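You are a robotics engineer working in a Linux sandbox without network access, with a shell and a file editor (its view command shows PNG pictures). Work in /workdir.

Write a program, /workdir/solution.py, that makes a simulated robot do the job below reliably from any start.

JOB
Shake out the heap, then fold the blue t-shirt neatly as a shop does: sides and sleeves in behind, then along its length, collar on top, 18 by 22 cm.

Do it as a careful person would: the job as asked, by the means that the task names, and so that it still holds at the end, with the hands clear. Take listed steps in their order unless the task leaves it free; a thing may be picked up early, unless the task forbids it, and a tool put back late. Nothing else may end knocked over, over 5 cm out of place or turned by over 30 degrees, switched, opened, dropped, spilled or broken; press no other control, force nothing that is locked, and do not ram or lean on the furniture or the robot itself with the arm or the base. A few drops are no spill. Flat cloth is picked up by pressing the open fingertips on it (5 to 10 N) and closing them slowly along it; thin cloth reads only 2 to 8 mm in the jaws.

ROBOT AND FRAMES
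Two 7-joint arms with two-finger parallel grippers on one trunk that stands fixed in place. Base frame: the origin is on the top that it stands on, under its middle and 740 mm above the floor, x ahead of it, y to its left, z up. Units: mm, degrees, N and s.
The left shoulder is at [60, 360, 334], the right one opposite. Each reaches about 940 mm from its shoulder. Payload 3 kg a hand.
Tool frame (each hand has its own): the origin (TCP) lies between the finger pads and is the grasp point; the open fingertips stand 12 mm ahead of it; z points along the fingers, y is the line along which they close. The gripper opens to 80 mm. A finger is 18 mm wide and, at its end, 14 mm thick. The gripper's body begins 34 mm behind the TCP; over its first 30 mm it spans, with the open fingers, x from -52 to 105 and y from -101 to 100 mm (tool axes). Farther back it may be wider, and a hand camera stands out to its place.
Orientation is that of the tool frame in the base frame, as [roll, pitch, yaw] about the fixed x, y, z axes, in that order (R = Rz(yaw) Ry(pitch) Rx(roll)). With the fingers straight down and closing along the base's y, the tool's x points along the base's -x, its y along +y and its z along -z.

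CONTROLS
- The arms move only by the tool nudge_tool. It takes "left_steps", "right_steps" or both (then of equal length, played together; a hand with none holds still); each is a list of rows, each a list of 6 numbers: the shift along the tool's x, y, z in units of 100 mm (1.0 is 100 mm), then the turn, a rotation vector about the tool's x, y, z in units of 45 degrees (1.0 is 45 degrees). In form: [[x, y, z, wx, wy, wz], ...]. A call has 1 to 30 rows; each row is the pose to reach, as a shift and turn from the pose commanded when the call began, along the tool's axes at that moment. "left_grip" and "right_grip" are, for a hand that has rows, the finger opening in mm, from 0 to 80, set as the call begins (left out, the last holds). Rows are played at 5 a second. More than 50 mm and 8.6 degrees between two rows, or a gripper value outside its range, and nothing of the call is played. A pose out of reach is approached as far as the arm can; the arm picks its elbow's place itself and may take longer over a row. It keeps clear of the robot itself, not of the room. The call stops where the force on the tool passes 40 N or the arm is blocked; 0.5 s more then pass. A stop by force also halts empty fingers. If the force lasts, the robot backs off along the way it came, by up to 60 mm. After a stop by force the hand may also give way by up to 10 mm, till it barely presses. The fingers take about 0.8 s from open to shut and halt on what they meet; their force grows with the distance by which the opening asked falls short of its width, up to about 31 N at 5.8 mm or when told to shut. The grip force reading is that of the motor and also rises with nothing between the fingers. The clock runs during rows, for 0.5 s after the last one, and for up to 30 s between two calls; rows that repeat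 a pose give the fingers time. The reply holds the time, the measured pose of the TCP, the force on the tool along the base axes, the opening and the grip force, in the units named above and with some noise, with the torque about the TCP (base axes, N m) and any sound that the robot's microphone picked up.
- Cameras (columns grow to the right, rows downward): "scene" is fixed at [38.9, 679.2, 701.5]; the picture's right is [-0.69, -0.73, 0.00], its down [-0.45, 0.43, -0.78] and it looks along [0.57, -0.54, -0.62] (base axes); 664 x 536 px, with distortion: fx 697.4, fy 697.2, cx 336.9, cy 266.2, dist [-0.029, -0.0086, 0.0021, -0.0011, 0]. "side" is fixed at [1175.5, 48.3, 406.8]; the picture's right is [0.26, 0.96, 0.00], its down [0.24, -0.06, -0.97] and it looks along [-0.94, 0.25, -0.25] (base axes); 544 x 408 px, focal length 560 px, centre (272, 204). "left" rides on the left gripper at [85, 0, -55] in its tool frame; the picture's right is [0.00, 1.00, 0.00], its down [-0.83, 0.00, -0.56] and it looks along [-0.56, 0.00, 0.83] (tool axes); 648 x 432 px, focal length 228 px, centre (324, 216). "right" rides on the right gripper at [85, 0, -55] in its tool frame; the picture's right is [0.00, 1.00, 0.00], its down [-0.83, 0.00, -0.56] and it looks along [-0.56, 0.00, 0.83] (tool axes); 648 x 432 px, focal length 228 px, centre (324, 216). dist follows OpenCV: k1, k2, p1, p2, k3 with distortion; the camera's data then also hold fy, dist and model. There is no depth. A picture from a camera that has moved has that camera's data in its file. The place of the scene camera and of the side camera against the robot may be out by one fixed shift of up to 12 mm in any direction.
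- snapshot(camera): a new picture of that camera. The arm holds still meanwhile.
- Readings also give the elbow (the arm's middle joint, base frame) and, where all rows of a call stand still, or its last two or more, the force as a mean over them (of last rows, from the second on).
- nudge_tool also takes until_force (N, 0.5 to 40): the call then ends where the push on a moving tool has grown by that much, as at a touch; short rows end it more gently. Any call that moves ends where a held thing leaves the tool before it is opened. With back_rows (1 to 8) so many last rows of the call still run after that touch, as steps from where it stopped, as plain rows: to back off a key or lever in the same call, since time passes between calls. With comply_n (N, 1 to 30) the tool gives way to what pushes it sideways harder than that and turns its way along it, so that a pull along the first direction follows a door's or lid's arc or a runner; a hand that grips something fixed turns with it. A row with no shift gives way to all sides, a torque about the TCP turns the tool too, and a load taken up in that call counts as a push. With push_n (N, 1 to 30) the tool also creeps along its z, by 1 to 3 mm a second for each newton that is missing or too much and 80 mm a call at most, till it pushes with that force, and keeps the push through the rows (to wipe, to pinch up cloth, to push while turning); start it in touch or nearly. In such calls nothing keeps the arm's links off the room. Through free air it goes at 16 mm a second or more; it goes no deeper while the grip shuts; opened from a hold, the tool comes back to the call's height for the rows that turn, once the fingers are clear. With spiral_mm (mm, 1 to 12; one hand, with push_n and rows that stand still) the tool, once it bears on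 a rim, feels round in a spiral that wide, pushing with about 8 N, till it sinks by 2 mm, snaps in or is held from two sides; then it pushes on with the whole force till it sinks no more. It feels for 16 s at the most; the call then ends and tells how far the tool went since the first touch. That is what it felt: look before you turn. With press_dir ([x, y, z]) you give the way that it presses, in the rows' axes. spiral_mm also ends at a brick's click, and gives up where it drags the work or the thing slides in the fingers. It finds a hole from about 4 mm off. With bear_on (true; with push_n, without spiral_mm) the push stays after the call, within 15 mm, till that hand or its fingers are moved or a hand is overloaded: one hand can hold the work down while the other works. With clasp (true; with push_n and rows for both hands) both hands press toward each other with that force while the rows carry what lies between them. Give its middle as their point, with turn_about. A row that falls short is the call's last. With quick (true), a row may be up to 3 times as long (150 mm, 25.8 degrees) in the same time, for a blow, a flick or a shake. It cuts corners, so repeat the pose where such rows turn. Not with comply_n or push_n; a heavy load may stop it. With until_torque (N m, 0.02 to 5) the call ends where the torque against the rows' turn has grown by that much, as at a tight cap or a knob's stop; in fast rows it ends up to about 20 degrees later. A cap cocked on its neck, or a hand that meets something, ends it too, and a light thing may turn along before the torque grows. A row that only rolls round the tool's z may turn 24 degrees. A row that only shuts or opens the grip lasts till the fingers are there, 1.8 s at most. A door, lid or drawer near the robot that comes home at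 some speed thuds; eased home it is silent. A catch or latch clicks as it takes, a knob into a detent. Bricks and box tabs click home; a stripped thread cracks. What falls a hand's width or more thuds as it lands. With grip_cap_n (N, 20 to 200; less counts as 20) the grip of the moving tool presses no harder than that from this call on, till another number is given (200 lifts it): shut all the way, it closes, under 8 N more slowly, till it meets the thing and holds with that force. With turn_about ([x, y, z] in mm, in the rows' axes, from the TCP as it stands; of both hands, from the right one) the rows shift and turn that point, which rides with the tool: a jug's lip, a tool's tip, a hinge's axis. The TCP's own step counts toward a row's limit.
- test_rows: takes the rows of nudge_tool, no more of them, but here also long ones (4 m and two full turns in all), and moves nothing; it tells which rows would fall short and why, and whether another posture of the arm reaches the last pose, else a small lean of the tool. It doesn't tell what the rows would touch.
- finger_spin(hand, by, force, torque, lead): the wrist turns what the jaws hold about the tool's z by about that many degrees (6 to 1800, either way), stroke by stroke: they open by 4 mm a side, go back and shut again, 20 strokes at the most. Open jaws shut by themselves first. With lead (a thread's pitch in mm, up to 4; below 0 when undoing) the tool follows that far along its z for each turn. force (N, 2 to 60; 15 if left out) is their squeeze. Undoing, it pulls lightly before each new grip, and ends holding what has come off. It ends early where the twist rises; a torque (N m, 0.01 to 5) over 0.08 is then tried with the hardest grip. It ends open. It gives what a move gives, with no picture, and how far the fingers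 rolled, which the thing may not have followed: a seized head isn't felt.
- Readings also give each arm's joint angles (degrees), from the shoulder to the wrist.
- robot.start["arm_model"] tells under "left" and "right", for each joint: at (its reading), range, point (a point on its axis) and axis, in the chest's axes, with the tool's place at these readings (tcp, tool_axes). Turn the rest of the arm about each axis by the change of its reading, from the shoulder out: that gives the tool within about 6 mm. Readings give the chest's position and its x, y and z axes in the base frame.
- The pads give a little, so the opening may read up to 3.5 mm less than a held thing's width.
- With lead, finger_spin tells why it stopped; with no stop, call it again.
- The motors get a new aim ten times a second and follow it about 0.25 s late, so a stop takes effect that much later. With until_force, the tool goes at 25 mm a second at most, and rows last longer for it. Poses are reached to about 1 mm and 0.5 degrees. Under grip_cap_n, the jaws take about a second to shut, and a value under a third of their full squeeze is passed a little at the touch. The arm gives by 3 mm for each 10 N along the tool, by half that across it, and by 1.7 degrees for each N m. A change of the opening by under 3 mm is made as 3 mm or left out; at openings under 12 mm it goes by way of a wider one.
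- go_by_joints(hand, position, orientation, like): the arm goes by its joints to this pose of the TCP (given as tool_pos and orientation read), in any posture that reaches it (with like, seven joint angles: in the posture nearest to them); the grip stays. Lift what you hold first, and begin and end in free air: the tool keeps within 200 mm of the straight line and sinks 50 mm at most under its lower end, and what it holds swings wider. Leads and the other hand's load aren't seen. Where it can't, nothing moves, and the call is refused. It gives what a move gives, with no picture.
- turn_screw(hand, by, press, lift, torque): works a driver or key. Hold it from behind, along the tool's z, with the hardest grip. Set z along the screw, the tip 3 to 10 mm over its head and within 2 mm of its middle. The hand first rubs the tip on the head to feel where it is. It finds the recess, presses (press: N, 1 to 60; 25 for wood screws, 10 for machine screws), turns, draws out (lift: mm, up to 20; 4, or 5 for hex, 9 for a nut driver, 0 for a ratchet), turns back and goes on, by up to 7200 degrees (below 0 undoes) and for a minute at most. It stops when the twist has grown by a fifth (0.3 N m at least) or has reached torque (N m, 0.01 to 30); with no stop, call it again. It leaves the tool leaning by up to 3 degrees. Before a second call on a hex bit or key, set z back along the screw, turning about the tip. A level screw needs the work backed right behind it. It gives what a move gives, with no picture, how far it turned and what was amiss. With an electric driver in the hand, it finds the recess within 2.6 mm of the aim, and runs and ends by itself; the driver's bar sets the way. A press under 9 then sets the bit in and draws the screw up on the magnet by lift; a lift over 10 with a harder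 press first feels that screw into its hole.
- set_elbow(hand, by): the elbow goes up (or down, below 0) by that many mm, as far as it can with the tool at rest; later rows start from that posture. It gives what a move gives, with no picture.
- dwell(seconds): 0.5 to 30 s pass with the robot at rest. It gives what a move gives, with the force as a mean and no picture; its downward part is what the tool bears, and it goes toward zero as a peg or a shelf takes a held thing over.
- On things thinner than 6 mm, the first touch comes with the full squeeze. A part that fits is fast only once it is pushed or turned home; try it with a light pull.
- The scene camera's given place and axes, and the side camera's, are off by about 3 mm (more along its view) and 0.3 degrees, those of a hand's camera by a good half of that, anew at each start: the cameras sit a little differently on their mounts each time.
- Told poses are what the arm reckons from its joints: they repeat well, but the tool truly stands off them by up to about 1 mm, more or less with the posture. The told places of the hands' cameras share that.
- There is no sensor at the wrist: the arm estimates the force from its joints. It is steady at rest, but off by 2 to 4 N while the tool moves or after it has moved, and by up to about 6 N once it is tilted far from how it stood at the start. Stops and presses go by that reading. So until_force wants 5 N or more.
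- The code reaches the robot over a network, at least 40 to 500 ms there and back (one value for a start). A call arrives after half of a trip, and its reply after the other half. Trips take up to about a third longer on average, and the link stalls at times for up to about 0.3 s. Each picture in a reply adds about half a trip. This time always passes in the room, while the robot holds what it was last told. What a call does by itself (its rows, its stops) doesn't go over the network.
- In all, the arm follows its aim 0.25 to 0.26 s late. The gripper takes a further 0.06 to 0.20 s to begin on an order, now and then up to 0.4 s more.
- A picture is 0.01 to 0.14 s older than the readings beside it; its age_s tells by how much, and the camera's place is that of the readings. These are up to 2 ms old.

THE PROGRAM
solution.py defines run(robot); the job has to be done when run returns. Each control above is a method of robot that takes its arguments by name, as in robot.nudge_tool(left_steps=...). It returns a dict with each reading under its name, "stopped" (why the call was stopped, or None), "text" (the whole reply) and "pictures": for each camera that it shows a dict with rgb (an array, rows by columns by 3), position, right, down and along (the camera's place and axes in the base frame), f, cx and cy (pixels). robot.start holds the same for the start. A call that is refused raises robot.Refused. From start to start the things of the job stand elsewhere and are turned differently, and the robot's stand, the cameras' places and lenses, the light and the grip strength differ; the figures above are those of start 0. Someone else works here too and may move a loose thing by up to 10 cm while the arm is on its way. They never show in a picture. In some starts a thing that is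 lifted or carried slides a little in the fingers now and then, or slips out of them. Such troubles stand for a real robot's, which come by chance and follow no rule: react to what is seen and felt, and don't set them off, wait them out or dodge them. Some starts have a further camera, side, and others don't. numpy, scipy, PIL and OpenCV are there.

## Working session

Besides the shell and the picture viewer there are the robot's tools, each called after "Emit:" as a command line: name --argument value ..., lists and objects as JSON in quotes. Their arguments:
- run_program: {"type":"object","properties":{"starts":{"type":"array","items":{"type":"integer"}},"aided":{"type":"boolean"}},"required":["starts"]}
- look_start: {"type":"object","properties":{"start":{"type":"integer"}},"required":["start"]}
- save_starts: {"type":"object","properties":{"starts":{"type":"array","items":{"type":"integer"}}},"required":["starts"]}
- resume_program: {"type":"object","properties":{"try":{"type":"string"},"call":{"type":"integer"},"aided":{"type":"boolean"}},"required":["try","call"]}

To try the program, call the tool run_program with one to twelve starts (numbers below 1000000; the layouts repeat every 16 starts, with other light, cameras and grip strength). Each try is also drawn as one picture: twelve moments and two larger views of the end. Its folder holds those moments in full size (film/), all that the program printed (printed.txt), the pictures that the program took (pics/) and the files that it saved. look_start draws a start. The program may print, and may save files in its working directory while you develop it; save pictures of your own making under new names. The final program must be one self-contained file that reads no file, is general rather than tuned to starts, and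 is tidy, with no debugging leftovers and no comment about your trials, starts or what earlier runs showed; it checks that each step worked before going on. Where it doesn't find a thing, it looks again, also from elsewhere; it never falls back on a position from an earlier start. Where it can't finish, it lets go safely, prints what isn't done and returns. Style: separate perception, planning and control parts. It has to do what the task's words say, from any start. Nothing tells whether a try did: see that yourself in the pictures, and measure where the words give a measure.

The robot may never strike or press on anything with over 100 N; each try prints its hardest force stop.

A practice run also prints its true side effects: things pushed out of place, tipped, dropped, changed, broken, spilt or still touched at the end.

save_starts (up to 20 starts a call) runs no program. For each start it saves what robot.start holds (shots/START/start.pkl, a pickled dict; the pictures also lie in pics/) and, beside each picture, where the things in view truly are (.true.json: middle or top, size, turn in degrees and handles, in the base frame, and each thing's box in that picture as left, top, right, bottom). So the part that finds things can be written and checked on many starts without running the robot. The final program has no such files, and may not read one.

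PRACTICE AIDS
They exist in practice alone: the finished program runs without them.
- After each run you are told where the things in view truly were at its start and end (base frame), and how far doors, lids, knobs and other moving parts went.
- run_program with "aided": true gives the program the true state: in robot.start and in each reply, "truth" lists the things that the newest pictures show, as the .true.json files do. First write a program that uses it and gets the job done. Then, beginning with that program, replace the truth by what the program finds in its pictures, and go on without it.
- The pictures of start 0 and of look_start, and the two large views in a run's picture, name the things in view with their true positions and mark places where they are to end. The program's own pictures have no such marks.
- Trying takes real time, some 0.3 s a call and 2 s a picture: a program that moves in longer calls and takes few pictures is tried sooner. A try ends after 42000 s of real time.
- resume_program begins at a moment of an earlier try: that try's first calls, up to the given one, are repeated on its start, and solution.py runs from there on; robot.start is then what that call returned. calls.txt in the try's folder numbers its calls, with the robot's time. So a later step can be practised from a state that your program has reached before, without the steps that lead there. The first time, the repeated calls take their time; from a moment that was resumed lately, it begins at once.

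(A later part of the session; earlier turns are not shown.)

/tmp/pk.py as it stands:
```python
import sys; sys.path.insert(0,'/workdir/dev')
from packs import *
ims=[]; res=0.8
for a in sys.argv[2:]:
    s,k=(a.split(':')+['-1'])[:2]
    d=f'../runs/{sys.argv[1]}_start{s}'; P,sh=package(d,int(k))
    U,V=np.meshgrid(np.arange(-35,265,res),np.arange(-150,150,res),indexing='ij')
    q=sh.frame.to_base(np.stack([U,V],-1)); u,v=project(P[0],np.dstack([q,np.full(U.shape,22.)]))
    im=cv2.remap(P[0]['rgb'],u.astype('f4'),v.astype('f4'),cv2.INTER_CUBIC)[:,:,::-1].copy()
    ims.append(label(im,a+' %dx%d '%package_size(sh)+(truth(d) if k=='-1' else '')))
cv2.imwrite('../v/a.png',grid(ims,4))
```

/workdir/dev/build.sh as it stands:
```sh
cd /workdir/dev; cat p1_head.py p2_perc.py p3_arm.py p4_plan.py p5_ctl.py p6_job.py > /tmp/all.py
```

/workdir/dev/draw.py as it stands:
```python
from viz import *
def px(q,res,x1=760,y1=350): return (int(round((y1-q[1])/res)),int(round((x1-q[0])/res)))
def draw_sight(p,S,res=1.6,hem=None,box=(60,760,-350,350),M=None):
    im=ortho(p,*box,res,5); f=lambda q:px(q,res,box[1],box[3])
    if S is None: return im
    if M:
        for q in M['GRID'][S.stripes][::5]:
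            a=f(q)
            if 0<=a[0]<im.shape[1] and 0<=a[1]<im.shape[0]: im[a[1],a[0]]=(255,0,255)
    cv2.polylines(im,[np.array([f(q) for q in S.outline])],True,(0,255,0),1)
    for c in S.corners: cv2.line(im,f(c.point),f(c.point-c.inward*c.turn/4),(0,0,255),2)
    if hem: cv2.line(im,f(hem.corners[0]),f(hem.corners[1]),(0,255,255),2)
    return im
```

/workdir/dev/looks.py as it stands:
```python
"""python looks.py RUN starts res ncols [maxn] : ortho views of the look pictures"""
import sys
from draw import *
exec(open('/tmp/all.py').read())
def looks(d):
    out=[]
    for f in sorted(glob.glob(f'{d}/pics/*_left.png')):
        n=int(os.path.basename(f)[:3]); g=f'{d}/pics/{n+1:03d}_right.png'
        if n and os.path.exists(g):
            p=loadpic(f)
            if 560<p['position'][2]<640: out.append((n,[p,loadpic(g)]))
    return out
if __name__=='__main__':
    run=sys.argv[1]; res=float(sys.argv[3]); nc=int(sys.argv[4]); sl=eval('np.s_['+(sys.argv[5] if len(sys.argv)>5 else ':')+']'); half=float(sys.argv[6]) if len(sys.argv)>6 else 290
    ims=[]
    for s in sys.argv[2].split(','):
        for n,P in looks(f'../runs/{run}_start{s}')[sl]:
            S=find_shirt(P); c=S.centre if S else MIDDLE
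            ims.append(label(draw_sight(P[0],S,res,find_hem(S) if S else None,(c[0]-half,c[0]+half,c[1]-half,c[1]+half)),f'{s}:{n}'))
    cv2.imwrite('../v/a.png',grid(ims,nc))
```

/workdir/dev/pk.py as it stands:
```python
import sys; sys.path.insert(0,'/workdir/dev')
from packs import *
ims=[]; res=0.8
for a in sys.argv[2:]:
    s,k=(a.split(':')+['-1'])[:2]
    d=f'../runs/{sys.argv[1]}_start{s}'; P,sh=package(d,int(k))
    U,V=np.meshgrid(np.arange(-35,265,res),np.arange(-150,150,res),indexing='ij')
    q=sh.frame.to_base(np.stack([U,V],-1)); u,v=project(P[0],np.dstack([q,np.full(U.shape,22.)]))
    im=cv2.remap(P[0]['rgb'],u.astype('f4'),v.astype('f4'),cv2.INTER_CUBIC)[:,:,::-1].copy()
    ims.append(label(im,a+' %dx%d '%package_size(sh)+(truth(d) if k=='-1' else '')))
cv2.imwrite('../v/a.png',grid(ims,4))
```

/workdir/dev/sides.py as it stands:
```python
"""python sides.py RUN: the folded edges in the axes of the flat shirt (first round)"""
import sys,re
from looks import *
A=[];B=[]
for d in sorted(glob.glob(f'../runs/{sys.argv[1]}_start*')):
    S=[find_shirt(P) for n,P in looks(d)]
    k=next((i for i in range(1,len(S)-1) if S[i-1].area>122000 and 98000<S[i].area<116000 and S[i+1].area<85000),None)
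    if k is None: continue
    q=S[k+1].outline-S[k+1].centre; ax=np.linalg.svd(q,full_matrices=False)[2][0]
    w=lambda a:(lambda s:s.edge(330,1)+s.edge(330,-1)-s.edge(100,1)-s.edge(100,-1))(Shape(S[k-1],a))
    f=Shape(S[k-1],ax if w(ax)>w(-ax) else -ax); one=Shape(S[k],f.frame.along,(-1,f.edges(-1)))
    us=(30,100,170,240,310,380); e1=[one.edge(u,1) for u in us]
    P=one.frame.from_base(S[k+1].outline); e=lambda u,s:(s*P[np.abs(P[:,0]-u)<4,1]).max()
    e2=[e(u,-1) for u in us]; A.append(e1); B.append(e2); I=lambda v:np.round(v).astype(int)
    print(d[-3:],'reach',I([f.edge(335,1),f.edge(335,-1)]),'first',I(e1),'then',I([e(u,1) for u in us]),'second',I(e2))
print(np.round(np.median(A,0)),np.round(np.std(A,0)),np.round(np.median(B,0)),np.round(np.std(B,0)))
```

```bash
cd /workdir/dev; sh build.sh; python sides.py 015; python sides.py 014; python pk.py 015 113 114 116 125 126 119 118 120; grep -h '^##' ../runs/015_start118/log.txt | head -40; grep -h '^##' ../runs/015_start120/log.txt | head -40
```

```text
113 reach [187 194] first [95 97 97 95 93 94] then [82 85 85 85 85 84] second [82 85 91 87 83 77]
114 reach [203 180] first [85 87 84 82 81 83] then [80 83 80 79 76 78] second [101 105 108 109 111 108]
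115 reach [198 180] first [98 99 96 92 89 85] then [92 91 89 82 78 73] second [ 86  91 100 102 102 103]
116 reach [195 174] first [79 85 89 90 91 92] then [73 79 82 84 83 84] second [ 91 101 105 101  95  93]
118 reach [183 188] first [ 86  91  95  96  97 100] then [ 70  80  86  92  96 101] second [101  98  99  94  85  73]
120 reach [181 180] first [71 87 97 97 95 93] then [ 63  78  90  93 122  88] second [95 94 88 79 63 45]
121 reach [191 185] first [ 91 100  99  97  96  91] then [78 87 87 85 82 78] second [83 87 87 81 76 72]
123 reach [197 185] first [90 96 96 95 93 93] then [88 93 93 90 87 84] second [98 98 95 95 94 92]
125 reach [193 190] first [83 87 87 86 86 88] then [77 79 79 77 74 74] second [ 95 105 103 100  96  96]
126 reach [201 185] first [ 80  89  94  96 101 101] then [80 85 88 89 89 88] second [112 106  97  87  75  65]
[85. 90. 95. 95. 93. 93.] [8. 5. 5. 5. 5. 5.] [95. 98. 98. 94. 89. 84.] [ 9.  7.  7.  9. 14. 18.]
101 reach [182 185] first [74 77 77 77 79 82] then [73 77 78 78 80 84] second [111 111 109 110 107 106]
102 reach [193 195] first [85 86 86 85 83 81] then [ 76  82  88  93 100 104] second [108  98  89  75  64  52]
103 reach [187 191] first [82 82 84 84 85 86] then [73 75 76 77 76 77] second [105 106 102  97  95  95]
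104 reach [194 169] first [81 85 88 89 92 96] then [76 79 83 84 89 91] second [80 89 95 96 93 78]
105 reach [196 186] first [88 89 84 82 80 80] then [84 84 80 78 75 74] second [ 98 104 106 105 104 104]
106 reach [187 178] first [87 89 88 85 83 82] then [76 78 77 73 72 67] second [90 93 95 91 90 89]
108 reach [191 169] first [98 92 90 82 78 76] then [92 88 82 73 69 65] second [ 74  87  98  99 104 108]
109 reach [196 183] first [90 98 98 93 92 87] then [91 98 98 90 88 82] second [78 85 83 82 79 79]
111 reach [206 189] first [74 75 76 78 79 83] then [64 67 68 72 74 79] second [110 112 110 103  94  87]
t96 reach [201 179] first [87 88 88 86 84 82] then [84 84 82 79 77 74] second [103 101  97  91  86  84]
t98 reach [200 179] first [82 90 93 95 97 99] then [75 82 84 87 89 92] second [101  97  92  85  74  66]
t99 reach [193 190] first [85 90 90 87 84 83] then [ 84  96 105 111 117 125] second [88 85 77 64 52 38]
[85. 89. 88. 85. 83. 83.] [6. 6. 6. 5. 6. 6.] [100.  98.  96.  93.  92.  86.] [13.  9. 10. 13. 16. 21.]
## Shaking the shirt out by two corners
## Shaking the shirt out by its hem
## INJECT slip
## Setback: the cloth slipped out of the fingers
## Shaking the shirt out by two corners
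## Shaking the shirt out by two corners
## Shaking the shirt out by two corners
## Shaking the shirt out by two corners
## Shaking the shirt out by its hem
## Folding a side in
## Folding a side in
## Folding the collar end over
## Smoothing the collar
## The shirt measures 210 by 214 mm
## Not right yet: wrong width
## Shaking the shirt out by two corners
## Shaking the shirt out by two corners
## Shaking the shirt out by its hem
## Not flat yet: body not spread, wrong length, hem not straight, shoulders not spread, sleeve underneath
## Shaking the shirt out by its hem
## Not flat yet: body not spread, wrong length, hem not straight, shoulders not spread, sleeve underneath
## Shaking the shirt out by two corners
## Shaking the shirt out by two corners
## Shaking the shirt out by its hem
## Not flat yet: body not spread, shoulders not spread, sleeve underneath
## Shaking the shirt out by its hem
## Not flat yet: body not spread, hem not straight, shoulders not spread, sleeve underneath
## Shaking the shirt out by two corners
## The shirt is not folded as asked: the shirt could not be laid flat
## Shaking the shirt out by two corners
## Shaking the shirt out by two corners
## Shaking the shirt out by its hem
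## Folding a side in
## Folding a side in
## Folding the collar end over
## Smoothing the collar
## The shirt measures 203 by 211 mm
## Not right yet: wrong width, not square
## Shaking the shirt out by two corners
## Shaking the shirt out by two corners
## Shaking the shirt out by two corners
## Shaking the shirt out by two corners
## Drawing the heap apart
## Shaking the shirt out by two corners
## Shaking the shirt out by its hem
## Not flat yet: wrong length, shoulders not spread, sleeve underneath
## Shaking the shirt out by its hem
## Not flat yet: body not spread, hem not straight, shoulders not spread, sleeve underneath
## Shaking the shirt out by two corners
## The shirt is not folded as asked: the shirt could not be laid flat
```

View /workdir/v/a.png

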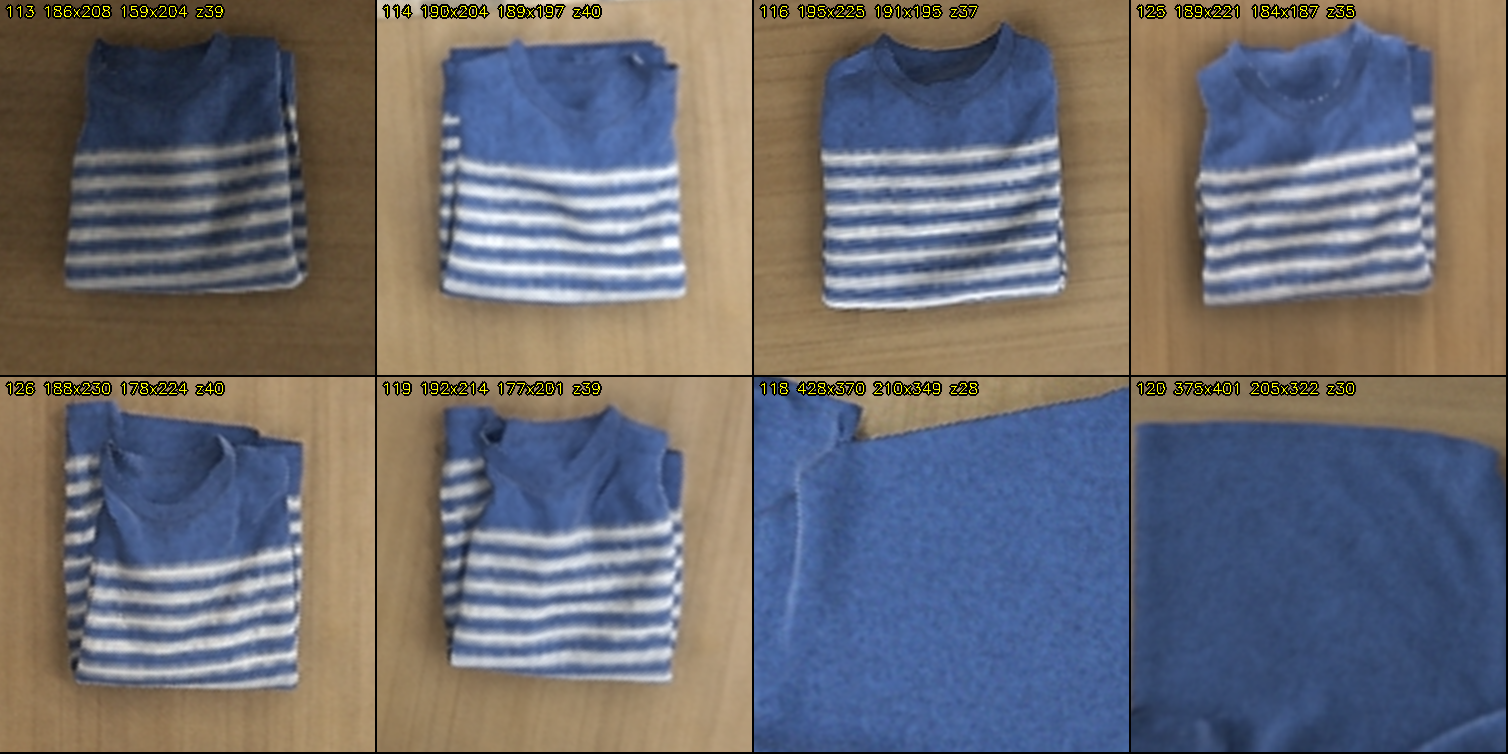

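```bash
cd /workdir/runs; for d in 015_start125 015_start113 014_start101; do tail -1 $d/log.txt; ls $d; done; cat ../start0/pics/000_scene.json | head -60
```

```text
END {'name': 'blue t-shirt', 'centre': [361.0, 113.0, 14.0], 'corners': [[267.0, 200.0, 19.0], [268.0, 13.0, 18.0], [452.0, 25.0, 8.0], [458.0, 211.0, 7.0]], 'top_z': 35.0, 'own_corners': [[344.0, 197.0, 21.0], [391.0, 207.0, 11.0], [424.0, 118.0, 16.0], [349.0, 100.0, 8.0]], 'lies_open': 0.27, 'neck': [349.0, 218.0, 14.0]}
calls.txt
film
film.png
log.txt
pics
printed.txt
rec.pkl
solution.py
END {'name': 'blue t-shirt', 'centre': [279.0, -13.0, 15.0], 'corners': [[175.0, 70.0, 2.0], [170.0, -89.0, 13.0], [374.0, -98.0, 20.0], [361.0, 87.0, 5.0]], 'top_z': 39.0, 'own_corners': [[197.0, -16.0, 16.0], [189.0, 7.0, 16.0], [262.0, -4.0, 11.0], [326.0, -36.0, 6.0]], 'lies_open': 0.25, 'neck': [179.0, -37.0, 10.0]}
calls.txt
film
film.png
log.txt
pics
printed.txt
rec.pkl
solution.py
END {'name': 'blue t-shirt', 'centre': [463.0, 114.0, 13.0], 'corners': [[331.0, 70.0, 32.0], [508.0, -11.0, 17.0], [596.0, 174.0, 22.0], [414.0, 246.0, 17.0]], 'top_z': 39.0, 'own_corners': [[447.0, 212.0, 9.0], [507.0, 180.0, 9.0], [548.0, 87.0, 12.0], [475.0, 141.0, 13.0]], 'lies_open': 0.29, 'neck': [533.0, 202.0, 2.0]}
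calls.txt
film
film.png
log.txt
pics
printed.txt
rec.pkl
solution.py
{"position": [38.9, 679.2, 701.5], "right": [-0.685, -0.7286, 0.0], "down": [-0.4531, 0.426, -0.7831], "along": [0.5705, -0.5364, -0.6219], "f": 697.4, "cx": 336.9, "cy": 266.2, "fy": 697.2, "dist": [-0.029, -0.0086, 0.0021, -0.0011, 0], "model": "radial", "age_s": 0.027}
```

```bash
cd /workdir/dev; python packs.py $(cd ../runs; ls -d 014_start*)
```

```text
014_start101 [] 194x204 z39
014_start102 [] 178x193 z37
014_start103 [] 158x201 z36
014_start104 [] 169x188 z38
014_start105 [] 187x202 z44
014_start106 [] 164x197 z36
014_start108 [] 185x198 z38
014_start109 [] 169x216 z37
014_start111 [] 186x212 z38
014_start96 [] 185x213 z37
014_start98 [] 174x214 z38
014_start99 [] 170x198 z37
```

View /workdir/v/a.png

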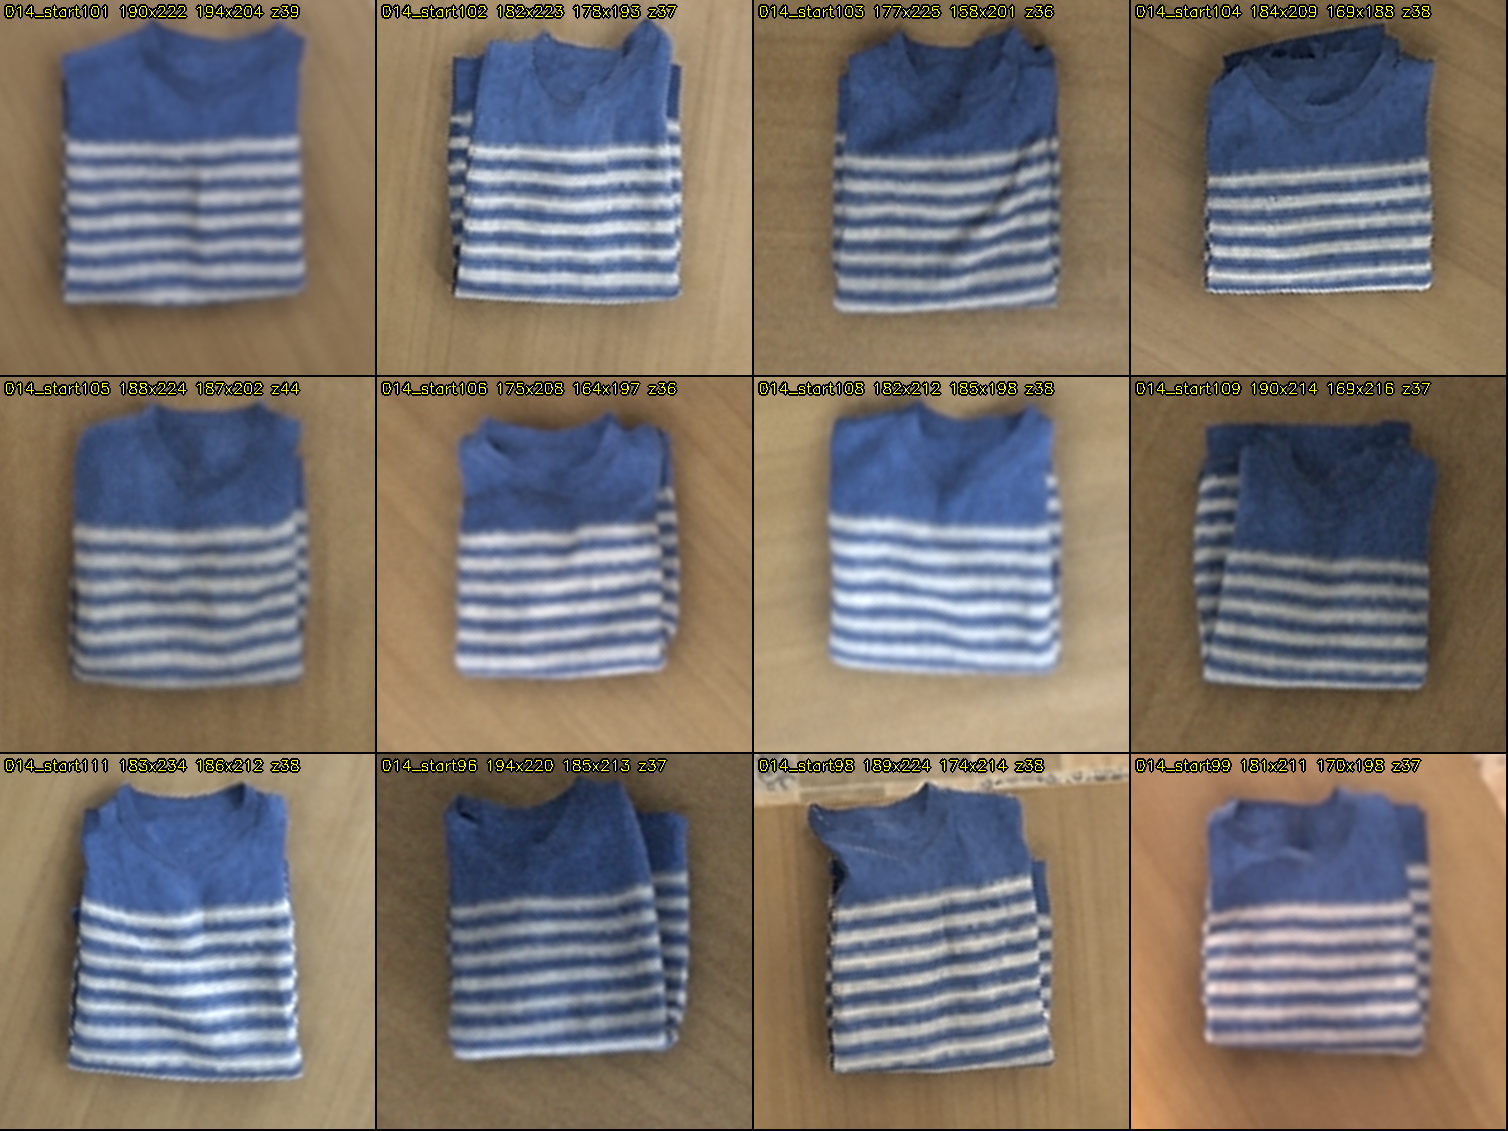

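```bash
cd /workdir/runs; grep -H -i 'setback\|Not flat\|Not right\|Tucking\|Drawing' 01[0-5]_*/printed.txt | sed 's/printed.txt://' | cut -c1-150 | head -90; cd ../dev; python packs.py -s 015_start123 015_start126 015_start119 014_start109 014_start96 014_start104 014_start98 015_start113
```

```text
010_start66/Setback: an arm fell short of its aim
010_start72/Not flat yet: wrong length, shoulders not spread
010_start72/Not flat yet: wrong length, shoulders not spread
010_start72/Setback: the fingers caught no cloth
010_start72/Setback: an arm fell short of its aim
010_start73/Not right yet: the fold is out of reach
010_start77/Not right yet: wrong width
013_start80/Not right yet: not square
013_start81/Setback: an arm fell short of its aim
013_start83/Not flat yet: body not spread, wrong length, shoulders not spread
013_start83/Not flat yet: body not spread, wrong length, shoulders not spread
013_start86/Not right yet: wrong width
013_start88/Not flat yet: body not spread, wrong length, shoulders not spread
013_start88/Not flat yet: body not spread, wrong length, shoulders not spread
013_start88/Setback: the cloth slipped out of the fingers
013_start92/Setback: the cloth slipped out of the fingers
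013_start93/Not right yet: the fold is out of reach
013_start94/Not right yet: not square
014_start101/Drawing a corner within reach of both hands
014_start102/Setback: stopped in row 1 (right hand): the force on the tool passed its limit at 48 N (the readings are from after the stop); the comman
014_start106/Drawing a corner within reach of both hands
014_start106/Not right yet: an arm fell short of its aim
014_start96/Setback: stopped in row 1 (right hand): the force on the tool passed its limit at 48 N (the readings are from after the stop); the command
014_start96/Tucking the side in
014_start98/Setback: an arm fell short of its aim
015_start114/Tucking the side in
015_start115/Not right yet: INJECT refold
015_start115/Setback: an arm fell short of its aim
015_start115/Not flat yet: body not spread, wrong length, shoulders not spread, sleeve underneath, front showing
015_start115/Not flat yet: body not spread, shoulders not spread, sleeve underneath
015_start115/Not flat yet: body not spread, shoulders not spread, sleeve underneath
015_start118/Setback: the cloth slipped out of the fingers
015_start118/Not right yet: wrong width
015_start118/Not flat yet: body not spread, wrong length, hem not straight, shoulders not spread, sleeve underneath
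015_start118/Not flat yet: body not spread, wrong length, hem not straight, shoulders not spread, sleeve underneath
015_start118/Not flat yet: body not spread, shoulders not spread, sleeve underneath
015_start118/Not flat yet: body not spread, hem not straight, shoulders not spread, sleeve underneath
015_start119/Setback: the cloth slipped out of the fingers
015_start119/Tucking the side in
015_start120/Not right yet: wrong width, not square
015_start120/Drawing the heap apart
015_start120/Not flat yet: wrong length, shoulders not spread, sleeve underneath
015_start120/Not flat yet: body not spread, hem not straight, shoulders not spread, sleeve underneath
015_start121/Not right yet: INJECT refold
015_start121/Not flat yet: body not spread, shoulders not spread, sleeve underneath
015_start121/Not flat yet: body not spread, shoulders not spread, sleeve underneath
015_start123/Setback: the cloth slipped out of the fingers
015_start124/Setback: the fingers caught no cloth
015_start124/Setback: the fingers caught no cloth
015_start124/Setback: the fingers caught no cloth
015_start124/Setback: the cloth slipped out of the fingers
015_start123 [] 182x220 z66
015_start126 [] 178x224 z40
015_start119 [] 177x201 z39
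014_start109 [] 169x216 z37
014_start96 [] 185x213 z37
014_start104 [] 169x188 z38
014_start98 [] 174x214 z38
015_start113 [] 159x204 z39
```

View /workdir/v/a.png

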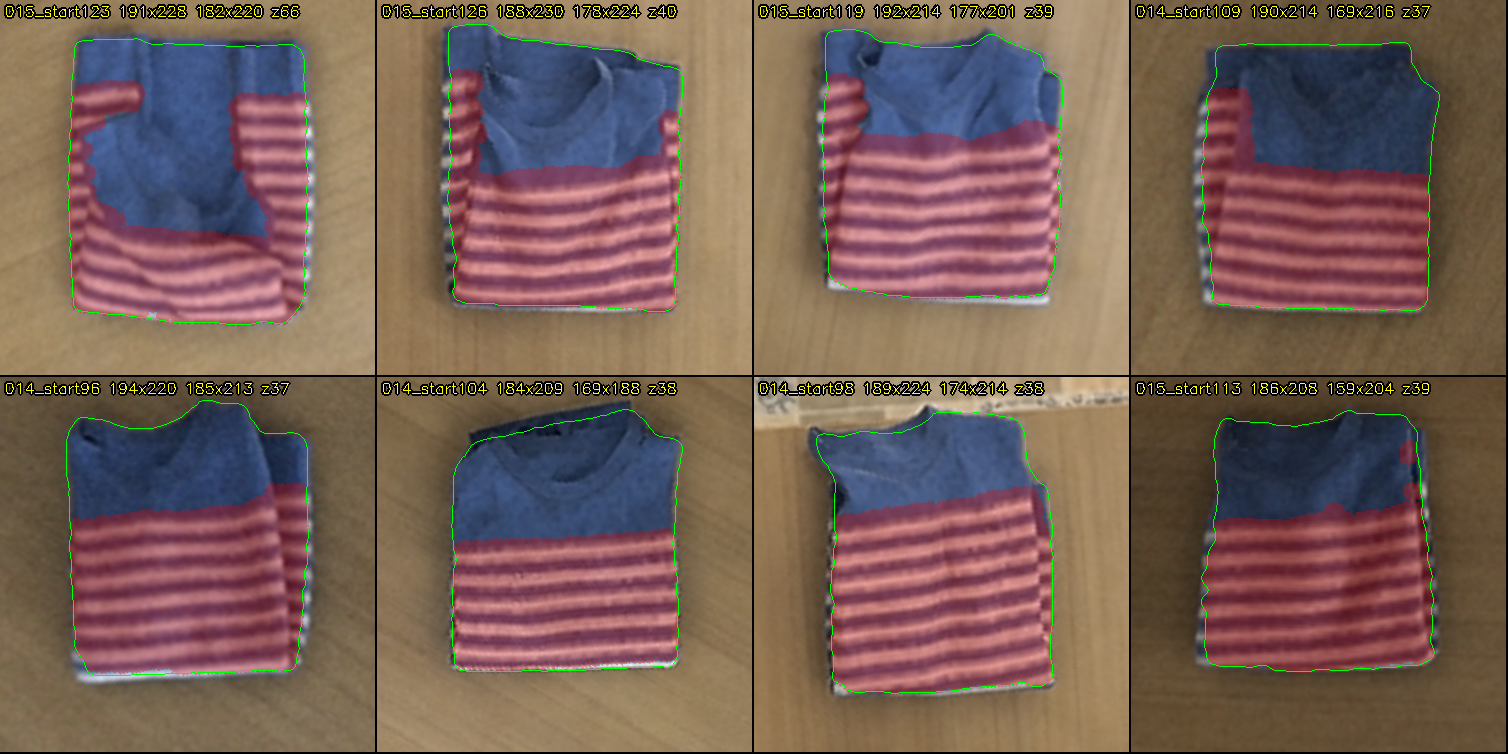

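```bash
cd /workdir/runs; for d in 013_start88 013_start92 015_start124; do echo == $d; grep -n -B9 'slipped' $d/log.txt | cut -c1-230 | grep -v '  tests'; done; echo; grep -n -m1 -B24 'caught no' 015_start124/log.txt | cut -c1-200
```

```text
== 013_start88
98-128 t279.6 w72672 l=11 r=11 lgrip=40 rgrip=40 L[330,258,150,-50,-24,0] F[1,-1,2] g40.1 R[475,-136,150,86,0,0] F[1,0,2] g39.7   | [[332,244,15],[333,8,2],[671,-75,7],[201,2,1]] [424,-131,2] 0.65 27.0
99-131 t283.0 w72684 l=5 r=5 lgrip=40 rgrip=40 L[331,259,27,-50,-24,0] F[1,-1,0] g40.1 R[474,-137,26,86,0,0] F[0,2,1] g39.7   | [[332,244,15],[333,8,2],[671,-75,7],[201,2,1]] [424,-131,2] 0.65 27.0
100-132 t284.8 w72699 l=4 r=4 push_n=8.0 L[329,261,21,-50,-24,0] F[1,-2,2] g40.1 R[473,-137,19,86,0,0] F[1,0,1] g39.7   | [[332,244,15],[333,8,2],[671,-75,7],[201,2,1]] [424,-131,2] 0.65 27.0
101-133 t286.4 w72722 l=1 r=1 push_n=8.0 lgrip=12 rgrip=12 L[329,262,19,-50,-24,0] F[0,-1,1] g12.2 R[474,-137,17,86,0,0] F[1,1,2] g11.8   | [[331,245,14],[333,8,2],[671,-75,7],[201,2,1]] [424,-131,2] 0.64 27.0
102-134 t292.4 w72848 l=1 r=1 lgrip=0 rgrip=0 L[329,262,19,-50,-24,0] F[0,-1,1] g4.8 R[474,-137,17,86,0,0] F[1,1,2] g1.7   | [[338,249,12],[333,8,2],[671,-75,7],[201,2,1]] [424,-131,2] 0.64 29.0
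103-135 t296.6 w72941 l=14 r=14 L[265,211,450,-90,0,0] F[1,-2,-2] g4.8 R[266,-210,450,90,0,0] F[1,0,0] g0.0   | [[263,194,449],[319,193,171],[385,143,1],[233,258,157]] [232,199,53] 0.12 461.0
104-136 t301.8 w73018 l=15 r=15 L[540,211,27,-90,0,0] F[0,-1,1] g4.8 R[541,-210,28,90,0,0] F[0,0,1] g0.0   | [[538,194,26],[362,219,1],[386,143,1],[266,281,9]] [235,213,4] 0.27 77.0
105-137 t303.3 w73040 l=1 r=1 lgrip=32 rgrip=32 L[540,211,27,-90,0,0] F[0,-1,0] g31.7 R[541,-210,28,90,0,0] F[0,0,1] g31.9   | [[534,195,35],[362,219,1],[385,142,1],[265,282,9]] [235,213,4] 0.28 76.0
106:## Setback: the cloth slipped out of the fingers
== 013_start92
60-90 t154.3 w71032 l=12 r=12 lgrip=40 rgrip=40 L[186,-32,150,-51,12,0] F[1,-1,1] g39.9 R[276,-145,150,-36,-24,0] F[-2,0,-1] g39.9   | [[537,185,12],[566,138,23],[333,-54,14],[330,6,24]] [214,-90,2] 0.49 52.0
61-93 t157.8 w71072 l=5 r=5 lgrip=40 rgrip=40 L[185,-33,27,-51,12,0] F[1,0,0] g39.9 R[276,-146,27,-51,-24,0] F[-1,1,-1] g39.9   | [[537,185,12],[566,138,23],[333,-54,14],[330,7,24]] [214,-90,2] 0.49 51.0
62-94 t159.4 w71116 l=4 r=4 push_n=8.0 L[186,-35,18,-51,12,0] F[1,-1,3] g39.9 R[274,-142,19,-51,-24,0] F[-1,-1,5] g39.9   | [[537,185,12],[566,138,23],[333,-53,14],[329,7,24]] [214,-90,2] 0.49 51.0
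63-95 t165.2 w71296 l=1 r=1 push_n=8.0 lgrip=0 rgrip=0 L[187,-36,17,-51,12,0] F[2,0,8] g3.6 R[273,-142,18,-51,-24,0] F[0,0,10] g3.4   | [[531,176,13],[561,124,23],[320,-62,14],[317,-1,24]] [216,-95,6] 0.48 51.0
64-96 t170.6 w71447 l=22 r=22 L[457,202,62,-52,0,0] F[3,-4,1] g3.4 R[564,67,63,-51,-24,0] F[-5,3,0] g3.4   | [[528,176,12],[548,133,25],[489,61,16],[373,90,11]] [503,135,48] 0.25 60.0
65-97 t171.8 w71486 l=1 r=1 L[460,208,40,-52,0,0] F[2,-1,0] g0.0 R[572,68,42,-51,-24,0] F[-1,0,0] g3.4 STOP stopped in row 1 (left hand): the held thing left the tool; the commanded pose is now the measured one  | [[530,175,7],[54
66-98 t172.7 w71517 l=1 r=1 L[461,207,42,-52,0,0] F[2,-1,0] g0.0 R[571,70,42,-51,-24,0] F[-1,0,-1] g3.4   | [[530,175,7],[546,136,21],[489,61,16],[374,92,14]] [535,127,36] 0.24 45.0
67-99 t178.5 w71672 l=1 r=1 lgrip=16 rgrip=16 L[461,207,42,-51,0,0] F[2,-1,0] g16.0 R[571,70,42,-51,-24,0] F[-1,0,-1] g16.2   | [[530,175,7],[546,136,22],[488,61,17],[374,92,13]] [530,124,38] 0.24 46.0
68-100 t180.8 w71735 l=8 r=8 lgrip=56 rgrip=56 L[533,266,42,-51,0,0] F[0,0,-2] g56.1 R[644,128,42,-52,-24,-1] F[-2,0,0] g56.3   | [[530,175,7],[545,137,21],[489,60,17],[374,92,13]] [533,133,36] 0.24 44.0
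69:## Setback: the cloth slipped out of the fingers
== 015_start124
96-111 t160.9 w83718 r=2 rgrip=0 L[377,-37,15,-128,12,0] F[1,1,0] g5.3 R[311,-240,26,75,-24,0] F[1,1,0] g1.5   | [[393,-191,2],[342,-139,1],[382,-30,22],[317,-230,1]] [304,-53,5] 0.2 83.0
97-## INJECT slip
98-112 t163.8 w83781 l=11 r=11 L[535,30,357,-116,0,0] F[0,-2,0] g5.3 R[453,-179,358,70,0,0] F[1,1,0] g1.5   | [[467,-174,2],[490,10,85],[538,36,366],[449,-177,328]] [469,3,170] 0.16 370.0
99-113 t165.2 w83803 l=2 lgrip=40 L[535,30,357,-116,0,0] F[0,-1,1] g40.5 R[453,-179,358,70,0,0] F[1,1,0] g1.5   | [[418,-202,7],[499,-4,4],[463,23,9],[449,-176,328]] [387,-148,97] 0.22 348.0
100-114 t166.2 w83814 l=2 L[534,30,382,-116,0,0] F[1,2,1] g40.5 R[453,-179,358,70,0,0] F[1,1,0] g1.5   | [[416,-201,7],[499,-4,4],[463,23,9],[449,-176,328]] [389,-146,97] 0.22 348.0
101-115 t167.6 w83827 l=2 lgrip=0 L[535,30,382,-116,0,0] F[1,2,1] g0.0 R[453,-179,358,70,0,0] F[1,1,0] g1.5   | [[416,-201,7],[499,-4,4],[463,23,8],[449,-176,328]] [390,-145,97] 0.22 348.0
102-116 t168.7 w83841 l=3 r=3 L[587,47,450,-113,0,0] F[-1,0,0] g0.0 R[502,-159,450,67,0,0] F[0,2,-1] g1.5   | [[480,-237,110],[527,-44,6],[438,-96,8],[501,-155,420]] [438,-202,195] 0.15 441.0
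103-117 t172.3 w83905 l=15 r=15 L[333,151,26,-113,0,0] F[2,0,1] g0.0 R[248,-53,26,67,-24,0] F[0,4,2] g1.5   | [[467,-229,17],[527,-44,7],[437,-113,4],[258,-63,1]] [422,-155,2] 0.31 70.0
104-118 t173.4 w83925 l=1 r=1 lgrip=32 rgrip=32 L[333,151,26,-113,0,0] F[1,0,0] g31.9 R[248,-53,26,67,-24,0] F[0,4,2] g32.5   | [[468,-229,17],[527,-44,7],[437,-113,4],[261,-66,1]] [422,-156,2] 0.31 66.0
105:## Setback: the cloth slipped out of the fingers

3-   tests ok
4-6 t17.0 w80104 l=5 r=5 L[386,15,520,0,-18,0] F[0,1,0] g80.0 R[387,-285,521,0,-18,0] F[1,0,2] g80.0   | [[393,-191,1],[341,-141,1],[384,-32,1],[315,-224,1]] [304,-54,5] 0.2 111.0
5-## Shaking the shirt out by two corners
6-   tests ok ok
7-11 t23.8 w80135 l=19 r=19 lgrip=40 rgrip=40 L[385,-37,151,-142,12,0] F[0,0,-2] g40.1 R[311,-240,150,73,-24,0] F[-1,2,0] g40.1   | [[393,-191,1],[341,-141,1],[384,-32,1],[315,-224,1]] [304,-54,5] 0.2
8-14 t25.7 w80173 l=5 r=5 lgrip=40 rgrip=40 L[384,-35,26,-142,12,0] F[2,0,1] g40.1 R[311,-238,28,73,-24,0] F[0,4,2] g40.1   | [[393,-192,1],[341,-140,1],[384,-33,1],[315,-224,1]] [304,-54,5] 0.2 92.0
9-15 t27.0 w80241 l=4 r=4 push_n=8.0 L[383,-37,18,-142,12,0] F[0,0,0] g40.1 R[310,-240,23,73,-24,0] F[0,2,1] g40.1   | [[393,-192,1],[341,-140,1],[385,-34,1],[315,-224,1]] [304,-54,5] 0.2 90.0
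10-16 t29.8 w80410 l=1 r=1 push_n=8.0 lgrip=0 rgrip=0 L[383,-38,15,-142,12,0] F[0,0,9] g3.8 R[309,-243,17,73,-24,0] F[-1,2,5] g0.0   | [[393,-191,1],[342,-139,1],[387,-36,5],[316,-226,1]] [304,-54,5] 
11-17 t30.8 w80476 l=2 r=2 lgrip=0 rgrip=0 L[382,-37,16,-142,12,0] F[2,-1,3] g3.8 R[309,-243,20,73,-24,0] F[-1,3,0] g0.0   | [[393,-191,1],[342,-139,1],[386,-34,6],[315,-226,1]] [304,-54,5] 0.2 89.0
12-18 t31.7 w80529 r=3 rgrip=40 L[382,-37,16,-142,12,0] F[2,-1,2] g3.8 R[313,-233,47,72,-24,0] F[1,4,2] g40.1   | [[393,-191,2],[342,-139,1],[386,-34,6],[315,-226,1]] [304,-54,5] 0.2 93.0
13-19 t32.5 w80574 r=1 rgrip=40 L[382,-37,16,-142,12,0] F[2,-2,2] g3.8 R[312,-234,47,72,-24,0] F[0,4,2] g40.1   | [[393,-191,2],[342,-139,1],[386,-34,6],[315,-226,1]] [304,-54,5] 0.2 93.0
14-20 t33.9 w80656 r=4 push_n=8.0 L[382,-37,16,-142,12,0] F[2,-2,2] g3.8 R[312,-235,44,72,-24,0] F[-1,4,2] g40.1   | [[393,-191,2],[342,-139,1],[386,-34,6],[315,-226,1]] [304,-54,5] 0.2 92.0
15-21 t35.0 w80730 r=1 push_n=8.0 rgrip=0 L[382,-37,16,-142,12,0] F[2,-2,2] g3.8 R[312,-235,44,72,-24,0] F[-1,4,2] g0.0   | [[393,-191,2],[342,-139,1],[386,-34,6],[315,-226,1]] [304,-54,5] 0.2 92.0
16-22 t36.0 w80794 r=2 rgrip=0 L[382,-37,16,-142,12,0] F[2,-2,2] g3.8 R[312,-235,47,72,-24,0] F[1,4,1] g0.0   | [[393,-191,2],[342,-139,1],[386,-34,6],[315,-226,1]] [304,-54,5] 0.2 93.0
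17-23 t37.3 w80869 r=3 rgrip=40 L[382,-37,16,-142,12,0] F[2,-2,2] g3.8 R[312,-232,49,72,-24,0] F[-1,3,1] g40.1   | [[393,-191,2],[342,-139,1],[386,-34,6],[315,-226,1]] [304,-54,5] 0.2 93.0
18-24 t38.1 w80912 r=1 rgrip=40 L[382,-37,16,-142,12,0] F[2,-2,2] g3.8 R[312,-232,49,72,-24,0] F[-1,3,1] g40.1   | [[393,-191,2],[342,-139,1],[386,-34,6],[315,-226,1]] [304,-54,5] 0.2 93.0
19-25 t39.4 w80981 r=4 push_n=8.0 L[382,-37,16,-142,12,0] F[2,-2,2] g3.8 R[311,-235,45,72,-24,0] F[-1,4,1] g40.1   | [[393,-191,2],[342,-139,1],[386,-34,6],[315,-226,1]] [304,-54,5] 0.2 93.0
20-26 t40.6 w81040 r=1 push_n=8.0 rgrip=0 L[382,-37,16,-142,12,0] F[2,-2,2] g3.8 R[312,-236,44,73,-24,0] F[0,2,2] g0.0   | [[393,-191,2],[342,-139,1],[386,-34,6],[315,-226,1]] [304,-54,5] 0.2 93.0
21-27 t41.6 w81092 r=2 rgrip=0 L[382,-37,16,-142,12,0] F[2,-2,2] g3.8 R[312,-236,48,73,-24,0] F[0,2,0] g0.0   | [[393,-191,2],[342,-139,1],[386,-34,6],[315,-226,1]] [304,-54,5] 0.2 93.0
22-28 t42.8 w81154 r=3 rgrip=40 L[382,-37,16,-142,12,0] F[2,-2,2] g3.8 R[312,-233,49,73,-24,0] F[0,3,1] g40.1   | [[393,-191,2],[342,-139,1],[386,-34,6],[315,-226,1]] [304,-54,5] 0.2 93.0
23-29 t43.6 w81188 r=1 rgrip=40 L[382,-37,16,-142,12,0] F[2,-2,2] g3.8 R[312,-233,49,73,-24,0] F[0,3,1] g40.1   | [[393,-191,2],[342,-139,1],[386,-34,6],[315,-226,1]] [304,-54,5] 0.2 93.0
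24-30 t45.0 w81246 r=4 push_n=8.0 L[382,-37,16,-142,12,0] F[2,-2,2] g3.8 R[311,-235,44,73,-24,0] F[0,2,2] g40.1   | [[393,-191,2],[342,-139,1],[386,-34,6],[315,-226,1]] [304,-54,5] 0.2 92.0
25-31 t46.1 w81294 r=1 push_n=8.0 rgrip=0 L[382,-37,16,-142,12,0] F[2,-2,2] g3.8 R[311,-235,44,73,-24,0] F[0,2,2] g0.0   | [[393,-191,2],[342,-139,1],[386,-34,6],[315,-226,1]] [304,-54,5] 0.2 92.0
26-32 t47.1 w81332 r=2 rgrip=0 L[382,-37,16,-142,12,0] F[2,-2,2] g3.8 R[312,-235,48,73,-24,0] F[1,3,1] g0.0   | [[393,-191,2],[342,-139,1],[386,-34,6],[315,-226,1]] [304,-54,5] 0.2 93.0
27:## Setback: the fingers caught no cloth
```

```bash
cd /workdir/dev; python looks.py 015 115,121 2.4 6 6: 300; grep -h '^##' ../runs/015_start115/log.txt | tail -22;  grep -h '^##' ../runs/015_start121/log.txt | tail -22
```

```text
## Shaking the shirt out by two corners
## Shaking the shirt out by its hem
## Folding a side in
## Folding a side in
## Folding the collar end over
## Smoothing the collar
## The shirt measures 186 by 223 mm
## Not right yet: INJECT refold
## Shaking the shirt out by two corners
## Shaking the shirt out by two corners
## Shaking the shirt out by its hem
## Setback: an arm fell short of its aim
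## Shaking the shirt out by two corners
## Shaking the shirt out by its hem
## Not flat yet: body not spread, wrong length, shoulders not spread, sleeve underneath, front showing
## Shaking the shirt out by two corners
## Shaking the shirt out by its hem
## Not flat yet: body not spread, shoulders not spread, sleeve underneath
## Shaking the shirt out by its hem
## Not flat yet: body not spread, shoulders not spread, sleeve underneath
## Shaking the shirt out by two corners
## The shirt is not folded as asked: the shirt could not be laid flat
## Shaking the shirt out by two corners
## Shaking the shirt out by its hem
## Folding a side in
## Folding a side in
## Folding the collar end over
## Smoothing the collar
## The shirt measures 180 by 216 mm
## Not right yet: INJECT refold
## Shaking the shirt out by two corners
## Shaking the shirt out by two corners
## Shaking the shirt out by its hem
## Not flat yet: body not spread, shoulders not spread, sleeve underneath
## Shaking the shirt out by its hem
## Not flat yet: body not spread, shoulders not spread, sleeve underneath
## Shaking the shirt out by two corners
## Shaking the shirt out by its hem
## Folding a side in
## Folding a side in
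## Folding the collar end over
## Smoothing the collar
## The shirt measures 194 by 215 mm
## The shirt is folded
```

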